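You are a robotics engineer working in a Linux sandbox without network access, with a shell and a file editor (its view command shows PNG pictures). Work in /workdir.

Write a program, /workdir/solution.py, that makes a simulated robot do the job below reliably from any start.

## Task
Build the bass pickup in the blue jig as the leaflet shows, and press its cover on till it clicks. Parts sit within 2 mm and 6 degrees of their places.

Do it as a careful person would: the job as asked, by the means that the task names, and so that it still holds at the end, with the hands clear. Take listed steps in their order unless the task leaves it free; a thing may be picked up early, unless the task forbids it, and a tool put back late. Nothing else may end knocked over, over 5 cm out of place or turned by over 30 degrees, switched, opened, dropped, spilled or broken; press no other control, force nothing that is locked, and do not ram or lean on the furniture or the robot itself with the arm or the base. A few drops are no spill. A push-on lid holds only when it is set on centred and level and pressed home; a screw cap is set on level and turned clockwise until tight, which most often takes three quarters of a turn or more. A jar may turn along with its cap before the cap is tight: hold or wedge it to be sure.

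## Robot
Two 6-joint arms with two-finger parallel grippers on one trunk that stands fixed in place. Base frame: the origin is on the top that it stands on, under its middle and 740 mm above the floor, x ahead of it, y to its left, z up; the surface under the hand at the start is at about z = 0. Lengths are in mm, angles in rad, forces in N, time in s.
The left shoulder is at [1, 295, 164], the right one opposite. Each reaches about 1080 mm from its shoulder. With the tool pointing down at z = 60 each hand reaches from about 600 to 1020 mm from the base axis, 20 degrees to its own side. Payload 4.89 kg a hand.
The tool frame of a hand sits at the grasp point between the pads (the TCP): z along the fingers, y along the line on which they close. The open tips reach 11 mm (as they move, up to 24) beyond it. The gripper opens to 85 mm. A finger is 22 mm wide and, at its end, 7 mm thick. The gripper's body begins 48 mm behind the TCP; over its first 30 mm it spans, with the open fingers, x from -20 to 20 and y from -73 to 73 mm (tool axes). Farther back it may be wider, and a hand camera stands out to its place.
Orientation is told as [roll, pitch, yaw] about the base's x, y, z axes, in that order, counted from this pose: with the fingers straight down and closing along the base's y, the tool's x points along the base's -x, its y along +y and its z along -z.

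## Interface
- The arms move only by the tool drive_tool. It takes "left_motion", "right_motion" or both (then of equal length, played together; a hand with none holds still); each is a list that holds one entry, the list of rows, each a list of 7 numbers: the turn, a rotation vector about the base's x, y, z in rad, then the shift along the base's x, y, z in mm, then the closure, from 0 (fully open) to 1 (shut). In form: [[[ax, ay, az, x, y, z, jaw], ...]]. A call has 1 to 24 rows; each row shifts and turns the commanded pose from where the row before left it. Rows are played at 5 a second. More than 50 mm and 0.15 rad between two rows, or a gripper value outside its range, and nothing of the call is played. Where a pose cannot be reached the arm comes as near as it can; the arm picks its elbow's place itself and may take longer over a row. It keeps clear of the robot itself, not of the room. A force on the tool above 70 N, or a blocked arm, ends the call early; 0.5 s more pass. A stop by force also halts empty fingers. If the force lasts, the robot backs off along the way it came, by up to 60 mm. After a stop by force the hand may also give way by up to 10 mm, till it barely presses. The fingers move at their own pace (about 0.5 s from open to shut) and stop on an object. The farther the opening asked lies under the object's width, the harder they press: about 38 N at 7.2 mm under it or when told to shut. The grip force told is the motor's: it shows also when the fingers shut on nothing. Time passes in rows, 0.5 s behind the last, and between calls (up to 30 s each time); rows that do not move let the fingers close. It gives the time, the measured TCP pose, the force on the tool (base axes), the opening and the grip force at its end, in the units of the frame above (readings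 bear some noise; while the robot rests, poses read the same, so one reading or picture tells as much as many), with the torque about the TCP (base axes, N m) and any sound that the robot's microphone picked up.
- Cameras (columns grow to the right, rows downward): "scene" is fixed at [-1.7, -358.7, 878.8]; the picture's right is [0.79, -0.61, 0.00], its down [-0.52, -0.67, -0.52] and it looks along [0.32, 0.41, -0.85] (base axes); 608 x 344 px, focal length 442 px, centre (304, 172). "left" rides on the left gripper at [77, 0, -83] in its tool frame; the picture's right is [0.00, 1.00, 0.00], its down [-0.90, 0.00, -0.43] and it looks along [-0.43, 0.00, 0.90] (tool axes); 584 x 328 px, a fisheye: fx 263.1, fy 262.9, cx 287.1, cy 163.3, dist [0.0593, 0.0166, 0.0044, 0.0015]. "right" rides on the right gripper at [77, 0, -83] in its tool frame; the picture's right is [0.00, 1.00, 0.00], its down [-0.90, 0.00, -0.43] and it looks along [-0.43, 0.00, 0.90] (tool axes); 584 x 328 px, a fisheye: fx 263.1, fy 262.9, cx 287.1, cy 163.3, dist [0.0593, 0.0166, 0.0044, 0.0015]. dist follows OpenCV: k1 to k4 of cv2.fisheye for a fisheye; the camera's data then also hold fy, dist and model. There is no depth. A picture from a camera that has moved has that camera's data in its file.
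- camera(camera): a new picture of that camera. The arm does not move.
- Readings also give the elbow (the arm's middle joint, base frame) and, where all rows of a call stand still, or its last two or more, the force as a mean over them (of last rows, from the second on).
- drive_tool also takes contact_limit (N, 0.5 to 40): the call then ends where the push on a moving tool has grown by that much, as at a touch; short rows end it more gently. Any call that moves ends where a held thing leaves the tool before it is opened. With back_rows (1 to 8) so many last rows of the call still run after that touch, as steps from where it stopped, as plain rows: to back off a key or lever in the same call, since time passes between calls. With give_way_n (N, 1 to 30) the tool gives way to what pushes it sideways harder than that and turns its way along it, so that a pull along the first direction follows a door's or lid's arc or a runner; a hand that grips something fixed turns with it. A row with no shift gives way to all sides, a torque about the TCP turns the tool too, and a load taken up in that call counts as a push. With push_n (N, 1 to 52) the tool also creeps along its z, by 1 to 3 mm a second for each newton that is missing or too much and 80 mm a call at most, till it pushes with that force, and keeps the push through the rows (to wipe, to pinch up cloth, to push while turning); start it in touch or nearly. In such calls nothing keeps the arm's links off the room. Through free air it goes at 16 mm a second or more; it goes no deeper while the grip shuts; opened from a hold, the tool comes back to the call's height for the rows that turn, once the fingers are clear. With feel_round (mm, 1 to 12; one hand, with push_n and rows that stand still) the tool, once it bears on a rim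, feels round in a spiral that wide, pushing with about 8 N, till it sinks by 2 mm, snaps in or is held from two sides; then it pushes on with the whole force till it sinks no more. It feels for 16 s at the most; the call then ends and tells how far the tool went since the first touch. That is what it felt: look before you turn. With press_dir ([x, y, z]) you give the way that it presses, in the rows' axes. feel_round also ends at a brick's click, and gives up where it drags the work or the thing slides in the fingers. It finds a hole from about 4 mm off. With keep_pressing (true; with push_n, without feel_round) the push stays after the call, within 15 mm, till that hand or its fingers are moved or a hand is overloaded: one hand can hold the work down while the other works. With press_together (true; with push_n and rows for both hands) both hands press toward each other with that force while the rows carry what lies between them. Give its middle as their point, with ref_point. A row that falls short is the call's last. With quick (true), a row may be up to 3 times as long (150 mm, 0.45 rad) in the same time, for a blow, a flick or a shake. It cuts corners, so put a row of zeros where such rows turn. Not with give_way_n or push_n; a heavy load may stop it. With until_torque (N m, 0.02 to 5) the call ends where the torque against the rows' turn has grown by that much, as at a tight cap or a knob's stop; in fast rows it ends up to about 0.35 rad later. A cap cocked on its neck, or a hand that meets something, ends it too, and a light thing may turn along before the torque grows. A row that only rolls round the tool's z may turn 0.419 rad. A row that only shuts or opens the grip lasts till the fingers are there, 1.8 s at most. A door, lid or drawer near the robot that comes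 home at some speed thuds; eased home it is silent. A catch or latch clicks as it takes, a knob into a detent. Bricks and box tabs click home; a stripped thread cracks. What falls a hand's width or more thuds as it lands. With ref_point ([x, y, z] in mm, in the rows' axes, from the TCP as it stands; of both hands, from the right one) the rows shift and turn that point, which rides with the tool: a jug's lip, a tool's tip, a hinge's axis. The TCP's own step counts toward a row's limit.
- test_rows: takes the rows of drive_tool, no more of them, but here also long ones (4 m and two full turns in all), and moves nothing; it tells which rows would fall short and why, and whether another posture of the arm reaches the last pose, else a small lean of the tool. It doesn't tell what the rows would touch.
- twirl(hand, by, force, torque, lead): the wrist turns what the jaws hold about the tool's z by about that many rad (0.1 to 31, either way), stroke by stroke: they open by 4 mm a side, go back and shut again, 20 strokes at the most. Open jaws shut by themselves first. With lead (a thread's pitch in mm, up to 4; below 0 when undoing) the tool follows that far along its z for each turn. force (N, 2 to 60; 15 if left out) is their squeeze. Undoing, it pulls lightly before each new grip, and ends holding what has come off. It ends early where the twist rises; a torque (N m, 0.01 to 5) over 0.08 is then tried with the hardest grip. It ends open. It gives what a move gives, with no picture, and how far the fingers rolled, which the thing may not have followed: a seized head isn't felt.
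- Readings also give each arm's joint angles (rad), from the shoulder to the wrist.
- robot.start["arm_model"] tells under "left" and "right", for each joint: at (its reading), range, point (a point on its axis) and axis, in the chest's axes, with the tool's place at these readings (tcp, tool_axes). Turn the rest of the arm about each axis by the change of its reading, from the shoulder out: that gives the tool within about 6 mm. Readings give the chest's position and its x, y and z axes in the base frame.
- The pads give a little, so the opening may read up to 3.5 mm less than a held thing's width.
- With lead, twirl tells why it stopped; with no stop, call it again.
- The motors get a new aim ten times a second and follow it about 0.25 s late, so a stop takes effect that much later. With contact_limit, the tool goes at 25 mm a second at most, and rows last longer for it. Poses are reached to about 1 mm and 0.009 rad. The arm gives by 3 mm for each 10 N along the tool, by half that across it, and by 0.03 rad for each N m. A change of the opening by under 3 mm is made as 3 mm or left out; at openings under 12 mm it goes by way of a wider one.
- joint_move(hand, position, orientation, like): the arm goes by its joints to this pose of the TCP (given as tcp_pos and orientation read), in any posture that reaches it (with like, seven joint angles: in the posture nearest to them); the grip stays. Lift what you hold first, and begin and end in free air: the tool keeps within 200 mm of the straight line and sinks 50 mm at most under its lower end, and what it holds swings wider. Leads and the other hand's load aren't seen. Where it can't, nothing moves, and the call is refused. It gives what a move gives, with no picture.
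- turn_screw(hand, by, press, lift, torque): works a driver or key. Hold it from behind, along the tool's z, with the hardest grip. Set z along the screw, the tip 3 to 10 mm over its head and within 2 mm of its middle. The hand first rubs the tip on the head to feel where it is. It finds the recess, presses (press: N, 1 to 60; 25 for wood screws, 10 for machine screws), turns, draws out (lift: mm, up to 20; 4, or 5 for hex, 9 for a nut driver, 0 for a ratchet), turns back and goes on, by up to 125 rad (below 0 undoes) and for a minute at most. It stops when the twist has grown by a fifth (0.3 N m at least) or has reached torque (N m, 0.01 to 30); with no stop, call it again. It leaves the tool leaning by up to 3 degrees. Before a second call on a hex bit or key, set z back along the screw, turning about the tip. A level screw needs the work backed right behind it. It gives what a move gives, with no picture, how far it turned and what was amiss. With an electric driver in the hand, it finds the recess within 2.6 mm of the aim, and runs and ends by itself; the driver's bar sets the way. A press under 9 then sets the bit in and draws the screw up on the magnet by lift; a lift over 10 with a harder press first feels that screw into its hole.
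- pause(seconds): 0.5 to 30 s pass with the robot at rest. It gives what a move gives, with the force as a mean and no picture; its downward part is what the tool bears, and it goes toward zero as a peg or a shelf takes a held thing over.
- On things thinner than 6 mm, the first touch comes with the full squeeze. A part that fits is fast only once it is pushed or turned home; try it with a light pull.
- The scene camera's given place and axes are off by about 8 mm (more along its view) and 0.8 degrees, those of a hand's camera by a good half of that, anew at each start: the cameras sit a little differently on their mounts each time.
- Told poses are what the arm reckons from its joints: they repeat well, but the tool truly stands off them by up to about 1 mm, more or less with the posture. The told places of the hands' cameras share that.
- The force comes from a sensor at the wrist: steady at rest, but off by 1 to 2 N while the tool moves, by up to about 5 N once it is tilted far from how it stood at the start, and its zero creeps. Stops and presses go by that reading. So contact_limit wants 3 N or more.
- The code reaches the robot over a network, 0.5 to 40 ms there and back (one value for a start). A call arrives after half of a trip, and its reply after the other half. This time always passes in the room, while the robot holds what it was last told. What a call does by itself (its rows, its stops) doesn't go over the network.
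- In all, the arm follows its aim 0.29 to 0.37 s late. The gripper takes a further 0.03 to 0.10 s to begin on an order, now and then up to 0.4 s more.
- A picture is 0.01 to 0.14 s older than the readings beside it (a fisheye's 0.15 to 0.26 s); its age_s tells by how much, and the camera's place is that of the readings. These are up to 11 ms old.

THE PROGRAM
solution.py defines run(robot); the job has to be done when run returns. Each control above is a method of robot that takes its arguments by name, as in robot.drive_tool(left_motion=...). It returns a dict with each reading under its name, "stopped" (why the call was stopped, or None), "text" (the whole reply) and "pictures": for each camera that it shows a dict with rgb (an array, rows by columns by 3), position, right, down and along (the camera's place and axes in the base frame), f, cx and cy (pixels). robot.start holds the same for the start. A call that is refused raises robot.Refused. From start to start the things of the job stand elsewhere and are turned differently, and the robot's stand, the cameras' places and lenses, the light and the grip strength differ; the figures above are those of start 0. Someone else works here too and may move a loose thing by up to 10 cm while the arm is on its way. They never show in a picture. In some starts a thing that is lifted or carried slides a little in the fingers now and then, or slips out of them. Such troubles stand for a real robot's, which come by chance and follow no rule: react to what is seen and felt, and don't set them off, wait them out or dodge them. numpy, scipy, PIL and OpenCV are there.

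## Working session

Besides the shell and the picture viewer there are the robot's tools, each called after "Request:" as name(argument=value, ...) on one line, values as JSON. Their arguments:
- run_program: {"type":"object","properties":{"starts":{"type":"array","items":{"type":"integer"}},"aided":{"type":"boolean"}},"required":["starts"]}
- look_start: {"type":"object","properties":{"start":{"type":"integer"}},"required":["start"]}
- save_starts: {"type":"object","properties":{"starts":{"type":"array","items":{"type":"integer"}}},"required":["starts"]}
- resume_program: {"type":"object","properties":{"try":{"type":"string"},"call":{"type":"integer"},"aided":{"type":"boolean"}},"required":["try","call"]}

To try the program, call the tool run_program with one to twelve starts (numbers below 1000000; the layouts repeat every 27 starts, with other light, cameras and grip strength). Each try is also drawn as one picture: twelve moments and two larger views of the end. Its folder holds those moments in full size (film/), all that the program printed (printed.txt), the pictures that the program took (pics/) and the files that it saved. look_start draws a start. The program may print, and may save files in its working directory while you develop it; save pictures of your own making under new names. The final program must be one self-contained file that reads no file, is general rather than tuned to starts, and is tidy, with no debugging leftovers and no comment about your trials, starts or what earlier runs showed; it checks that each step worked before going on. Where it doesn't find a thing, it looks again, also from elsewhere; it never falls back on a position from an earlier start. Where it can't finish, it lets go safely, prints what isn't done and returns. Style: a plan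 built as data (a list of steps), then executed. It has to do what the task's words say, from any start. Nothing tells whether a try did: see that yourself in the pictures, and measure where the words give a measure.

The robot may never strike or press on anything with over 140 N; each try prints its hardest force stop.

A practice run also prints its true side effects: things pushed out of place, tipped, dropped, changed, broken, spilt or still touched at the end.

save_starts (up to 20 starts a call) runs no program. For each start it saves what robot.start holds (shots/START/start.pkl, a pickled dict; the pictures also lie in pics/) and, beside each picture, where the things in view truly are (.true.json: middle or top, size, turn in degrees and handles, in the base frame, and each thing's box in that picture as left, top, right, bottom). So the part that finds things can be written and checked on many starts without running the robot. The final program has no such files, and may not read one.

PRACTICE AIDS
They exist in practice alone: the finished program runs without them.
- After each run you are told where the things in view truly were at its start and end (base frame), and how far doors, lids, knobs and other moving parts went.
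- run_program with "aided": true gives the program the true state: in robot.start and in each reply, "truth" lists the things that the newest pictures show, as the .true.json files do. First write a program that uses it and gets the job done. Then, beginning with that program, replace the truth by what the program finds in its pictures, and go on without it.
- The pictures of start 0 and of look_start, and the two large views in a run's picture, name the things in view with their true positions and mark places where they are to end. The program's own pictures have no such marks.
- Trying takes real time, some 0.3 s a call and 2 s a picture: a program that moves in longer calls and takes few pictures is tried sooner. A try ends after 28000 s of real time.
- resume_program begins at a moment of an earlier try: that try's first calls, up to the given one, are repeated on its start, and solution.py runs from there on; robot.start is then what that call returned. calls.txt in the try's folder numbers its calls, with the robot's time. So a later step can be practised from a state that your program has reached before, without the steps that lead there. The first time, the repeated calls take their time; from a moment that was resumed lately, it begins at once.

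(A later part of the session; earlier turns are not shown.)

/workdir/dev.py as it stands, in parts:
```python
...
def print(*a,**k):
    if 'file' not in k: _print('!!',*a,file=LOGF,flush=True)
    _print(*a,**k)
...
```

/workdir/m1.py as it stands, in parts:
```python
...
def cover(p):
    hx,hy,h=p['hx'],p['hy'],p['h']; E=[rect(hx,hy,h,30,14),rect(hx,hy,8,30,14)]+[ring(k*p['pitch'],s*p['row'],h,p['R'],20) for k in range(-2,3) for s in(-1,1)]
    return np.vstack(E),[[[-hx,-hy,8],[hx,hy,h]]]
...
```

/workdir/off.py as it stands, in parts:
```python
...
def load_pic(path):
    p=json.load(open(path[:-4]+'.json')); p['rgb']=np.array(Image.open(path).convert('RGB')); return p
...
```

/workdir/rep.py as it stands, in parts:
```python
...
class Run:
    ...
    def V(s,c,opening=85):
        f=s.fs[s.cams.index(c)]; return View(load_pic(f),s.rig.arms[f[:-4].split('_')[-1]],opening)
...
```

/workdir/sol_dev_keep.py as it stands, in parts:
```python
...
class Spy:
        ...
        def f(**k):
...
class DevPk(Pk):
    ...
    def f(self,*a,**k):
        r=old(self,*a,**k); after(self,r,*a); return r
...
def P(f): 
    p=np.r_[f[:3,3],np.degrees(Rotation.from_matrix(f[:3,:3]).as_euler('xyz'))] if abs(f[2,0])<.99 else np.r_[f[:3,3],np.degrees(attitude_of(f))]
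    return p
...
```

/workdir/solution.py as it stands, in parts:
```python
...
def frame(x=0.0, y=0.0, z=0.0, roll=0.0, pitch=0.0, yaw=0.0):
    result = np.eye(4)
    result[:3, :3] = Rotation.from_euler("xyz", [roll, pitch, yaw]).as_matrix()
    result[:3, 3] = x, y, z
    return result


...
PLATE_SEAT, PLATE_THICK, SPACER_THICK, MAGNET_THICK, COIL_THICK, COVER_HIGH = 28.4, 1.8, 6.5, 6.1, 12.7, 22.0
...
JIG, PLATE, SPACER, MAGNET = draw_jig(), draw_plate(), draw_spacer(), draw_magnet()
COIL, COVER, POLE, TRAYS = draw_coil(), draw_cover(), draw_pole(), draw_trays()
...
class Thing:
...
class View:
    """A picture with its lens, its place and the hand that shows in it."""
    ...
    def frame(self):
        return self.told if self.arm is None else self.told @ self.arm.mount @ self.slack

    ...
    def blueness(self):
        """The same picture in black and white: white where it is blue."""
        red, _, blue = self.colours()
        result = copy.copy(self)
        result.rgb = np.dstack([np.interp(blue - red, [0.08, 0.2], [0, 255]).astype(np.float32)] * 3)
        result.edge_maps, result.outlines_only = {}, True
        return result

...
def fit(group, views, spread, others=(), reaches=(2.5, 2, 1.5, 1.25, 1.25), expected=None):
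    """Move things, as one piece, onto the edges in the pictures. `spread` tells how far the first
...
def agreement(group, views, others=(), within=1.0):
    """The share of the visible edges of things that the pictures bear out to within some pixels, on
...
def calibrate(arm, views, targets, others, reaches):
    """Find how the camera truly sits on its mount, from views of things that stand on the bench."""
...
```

View /workdir/v/end_hand.png

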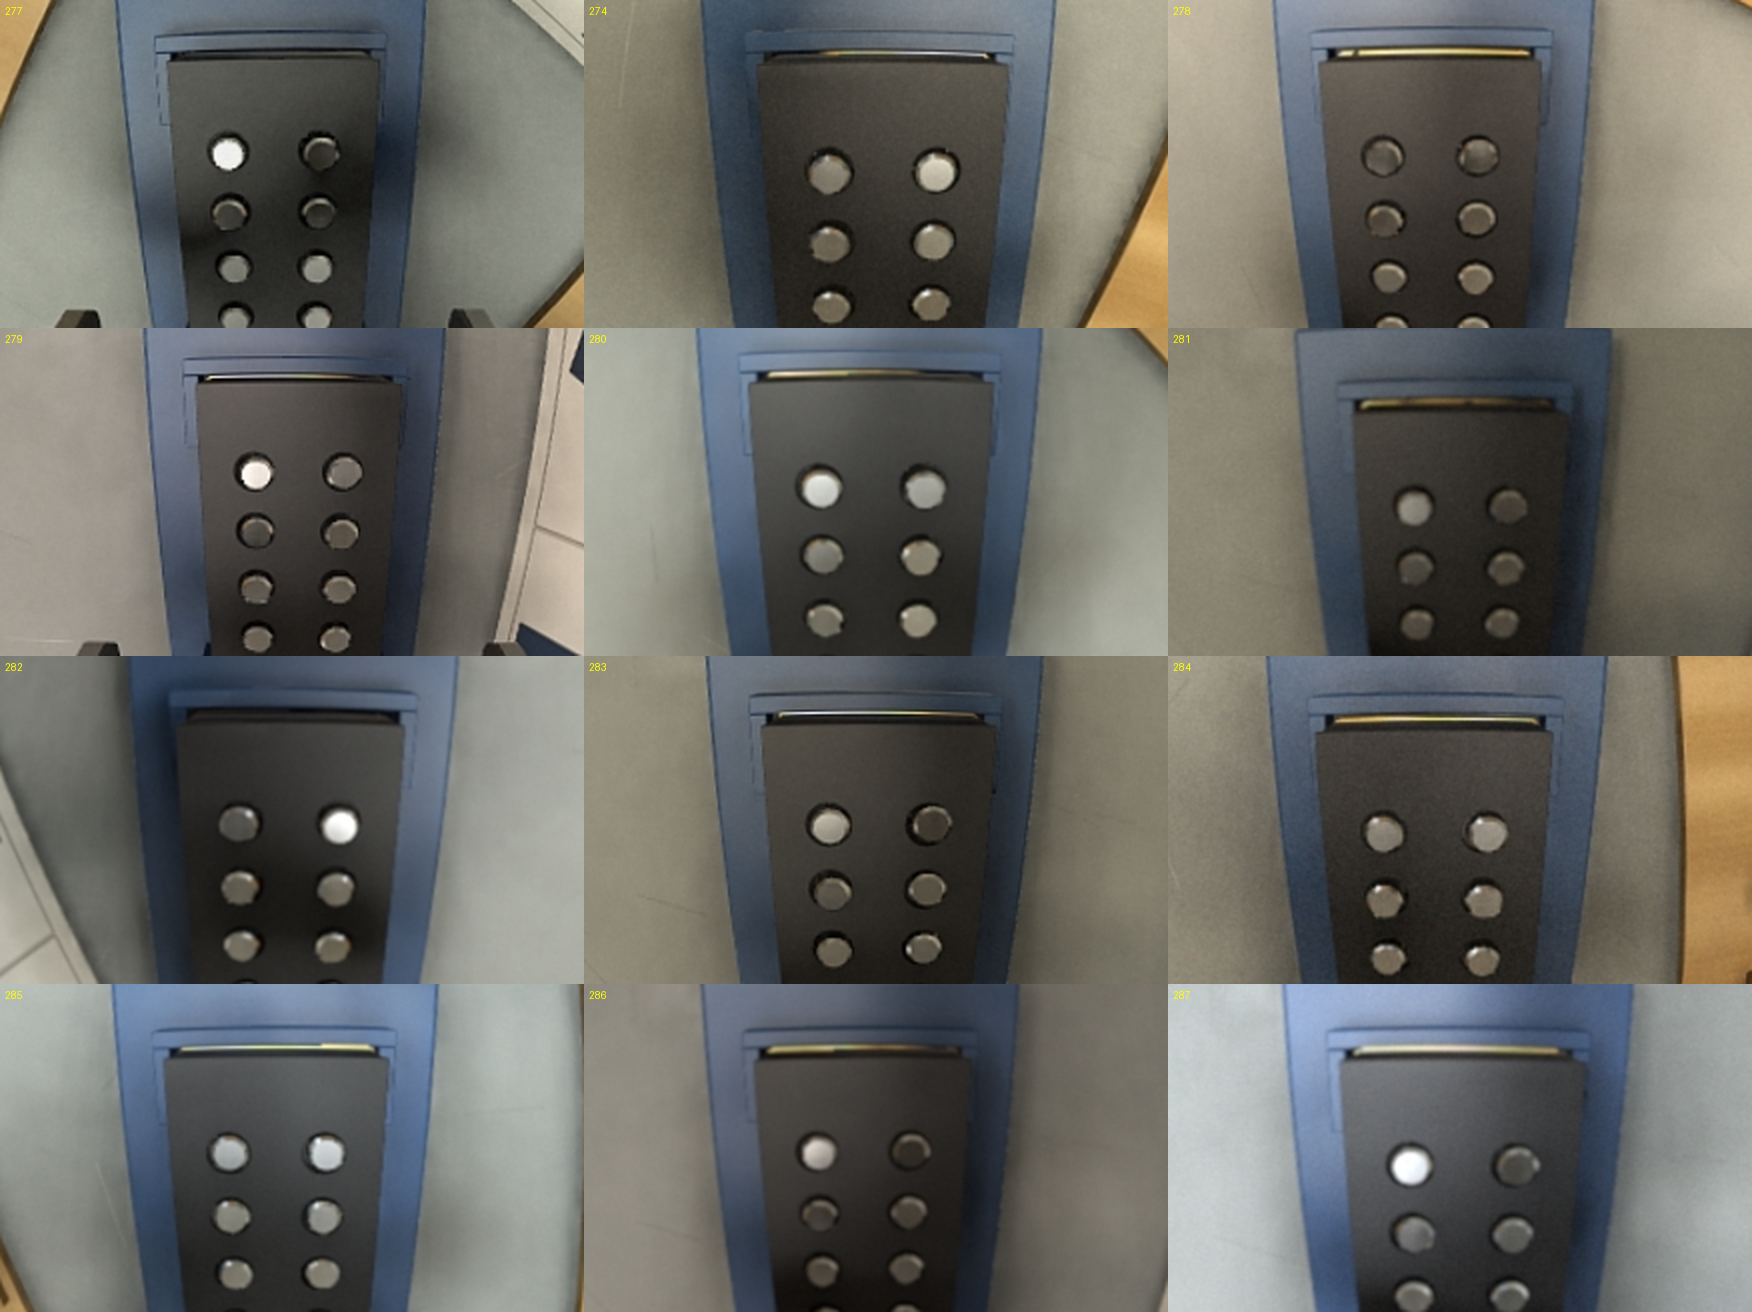

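View /workdir/v/end_scene.png

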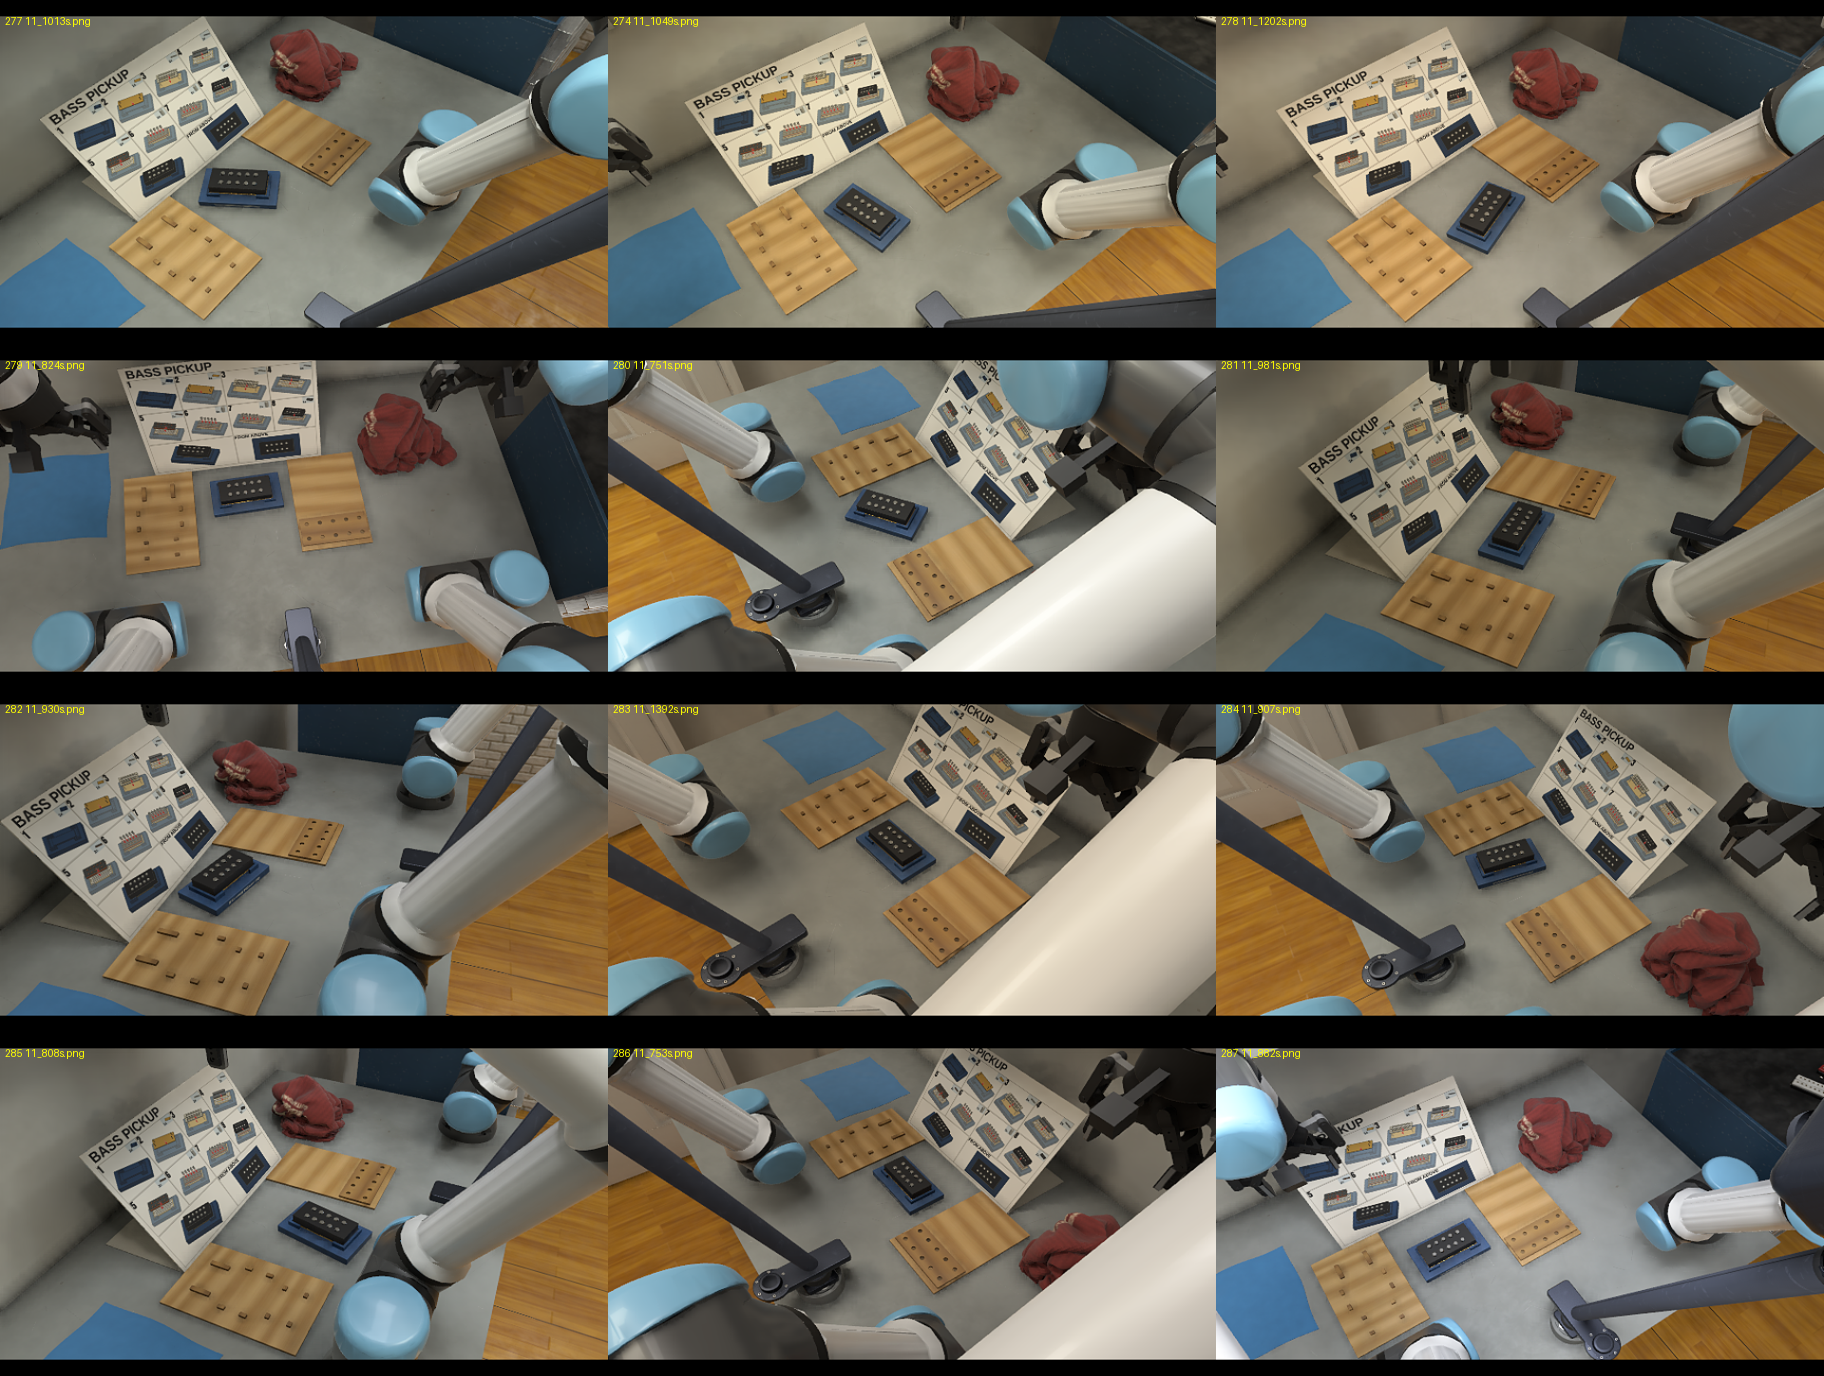

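```bash
cd /workdir; cat > t102.py <<'EOF'
from rep import *
J={277:(385,-155,-146),274:(326,-35,-165),278:(303,-104,107),279:(407,76,91),280:(250,140,126),281:(360,85,-90),282:(408,88,-106),283:(360,85,-90),284:(269,170,-10),285:(250,132,-11),286:(310,135,-90),287:(310,135,-90),268:(310,135,-90),269:(310,135,-90)}
s=int(sys.argv[1]); R=Run(f'{"039" if s<270 else "041"}_start{s}'); arm=R.rig.arms['right']
fs=[f for f in R.fs if f.endswith('right.png')]; V=lambda f,o=85: View(load_pic(f),arm,o)
x,y,a=J[s]; jig=Thing(JIG,frame(x,y,0,yaw=np.radians(a))); oj=[V(f) for f in fs[1:7]]
calibrate(arm,[v.blueness() for v in oj],[jig],[],(24,20,16,12,8,6,5,5)); calibrate(arm,oj,[jig],[],(4,3,2.5,2,1.5,1.25))
v=V(fs[-1]); cover=Thing(COVER,jig.frame@frame(z=PLATE_SEAT+PLATE_THICK))
fit([jig,cover],[v],(2,2,1,.003,.003,.02),[]); fit([jig],[v],(1,1,1,.003,.003,.01),[cover]); fit([cover],[v],(1.5,1.5,3,.01,.01,.02),[])
print(s,'cover off its seat',P(inv(jig.frame@frame(z=PLATE_SEAT+PLATE_THICK))@cover.frame).round(1),round(agreement([cover],[v],[]),2))
EOF
export OMP_NUM_THREADS=1 OPENBLAS_NUM_THREADS=1; for s in 268 269 277 274 278 279 280 281 282 283 284 285 286 287; do timeout 60 python t102.py $s 2>&1 | tail -1; done; grep -n 'open(\|pickle\|truth\|imwrite\|\.save\|trial\|TODO' solution.py; grep -n 'print(' solution.py; sed -n 1,28p solution.py; cmp solution.py runs/041_start287/solution.py && echo same
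```

```text
268 cover off its seat [-0.6  0.3  0.1  0.1 -0.1 -0. ] 0.82
269 cover off its seat [-0.8  0.1  0.6  0.1  0.3  0.1] 0.84
277 cover off its seat [-0.7  0.2  0.1  0.1  0.  -0.3] 0.88
274 cover off its seat [ 0.6 -0.6  0.1  0.   0.   0.3] 0.85
278 cover off its seat [-0.6 -0.4 -0.3 -0.   0.4  0.3] 0.82
279 cover off its seat [ 0.6 -0.3  0.3 -0.1  0.2  0.2] 0.82
280 cover off its seat [ 0.4 -0.4  0.7 -0.1  0.1  0.4] 0.86
281 cover off its seat [ 0.3  0.5  0.1  0.  -0.3 -0.2] 0.76
282 cover off its seat [-0.2  0.4  0.3  0.1  0.   0.4] 0.85
283 cover off its seat [-0.7  0.3  0.7  0.1  0.1 -0. ] 0.86
284 cover off its seat [ 0.5  0.2  0.5  0.  -0.   0.2] 0.82
285 cover off its seat [-0.7  0.3  0.5  0.2  0.   0.1] 0.8
286 cover off its seat [-0.5  0.5  0.6  0.1 -0.2  0.4] 0.82
287 cover off its seat [-0.5  0.4  1.3  0.  -0.4  0.1] 0.77
2261:                print(f"survey: {trouble}")
2272:                print(f"{step.name}: {trouble}")
2312:        print(f"Stopped: {reason}")
2315:    print("Not done: " + ", ".join(undone) if undone else "The pickup is built and its cover is on.")
"""Build the bass pickup in its blue jig, in the order of the leaflet, and click its cover on.

Parts are found by fitting their drawings to the edges in the hand cameras' pictures. PLAN, at the
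end of this file, lists the steps; each is carried out and checked before the next one begins.

Lengths are in mm and angles in rad. A frame is a 4 x 4 matrix; a pose is the six numbers x, y, z,
roll, pitch, yaw. A part's frame lies in the middle of its underside, x along it and z up. A hand's
frame lies at the TCP with z up the fingers, y along their closing line and the camera toward -x.
"""
import contextlib
import copy
import functools
import itertools
import re
from collections import namedtuple
from dataclasses import dataclass

import cv2
import numpy as np
from numpy.linalg import inv, norm
from scipy import ndimage
from scipy.spatial.transform import Rotation


class Trouble(Exception):
    """Something did not work out; the step that met it may look again and retry."""


same
```

```bash
cd /workdir; for s in 277 274 278 279 280 281 282 283 284 285 286 287; do echo -n "$s: "; awk '$4=="camera"{last=n; n=0; next} {n++} END{print last, "calls between the last two pictures"}' runs/041_start$s/calls.txt; done; for s in 286 287; do tail -14 runs/041_start$s/calls.txt | awk '{printf "%s:%s ",$2,substr($4,1,3)}'; echo; done
```

```text
277: 12 calls between the last two pictures
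274: 12 calls between the last two pictures
278: 13 calls between the last two pictures
279: 10 calls between the last two pictures
280: 12 calls between the last two pictures
281: 12 calls between the last two pictures
282: 12 calls between the last two pictures
283: 12 calls between the last two pictures
284: 12 calls between the last two pictures
285: 12 calls between the last two pictures
286: 12 calls between the last two pictures
287: 12 calls between the last two pictures
730.5:dri 733.5:dri 734.9:dri 736.6:dri 738.4:dri 741.4:dri 743.2:dri 744.9:dri 746.3:dri 747.1:dri 748.3:dri 748.4:cam 749.0:tes 753.4:dri 
857.7:dri 861.0:dri 863.0:dri 864.5:dri 865.6:dri 868.7:dri 871.0:dri 872.7:dri 874.2:dri 875.1:dri 876.4:dri 876.4:cam 877.1:tes 881.6:dri 
```

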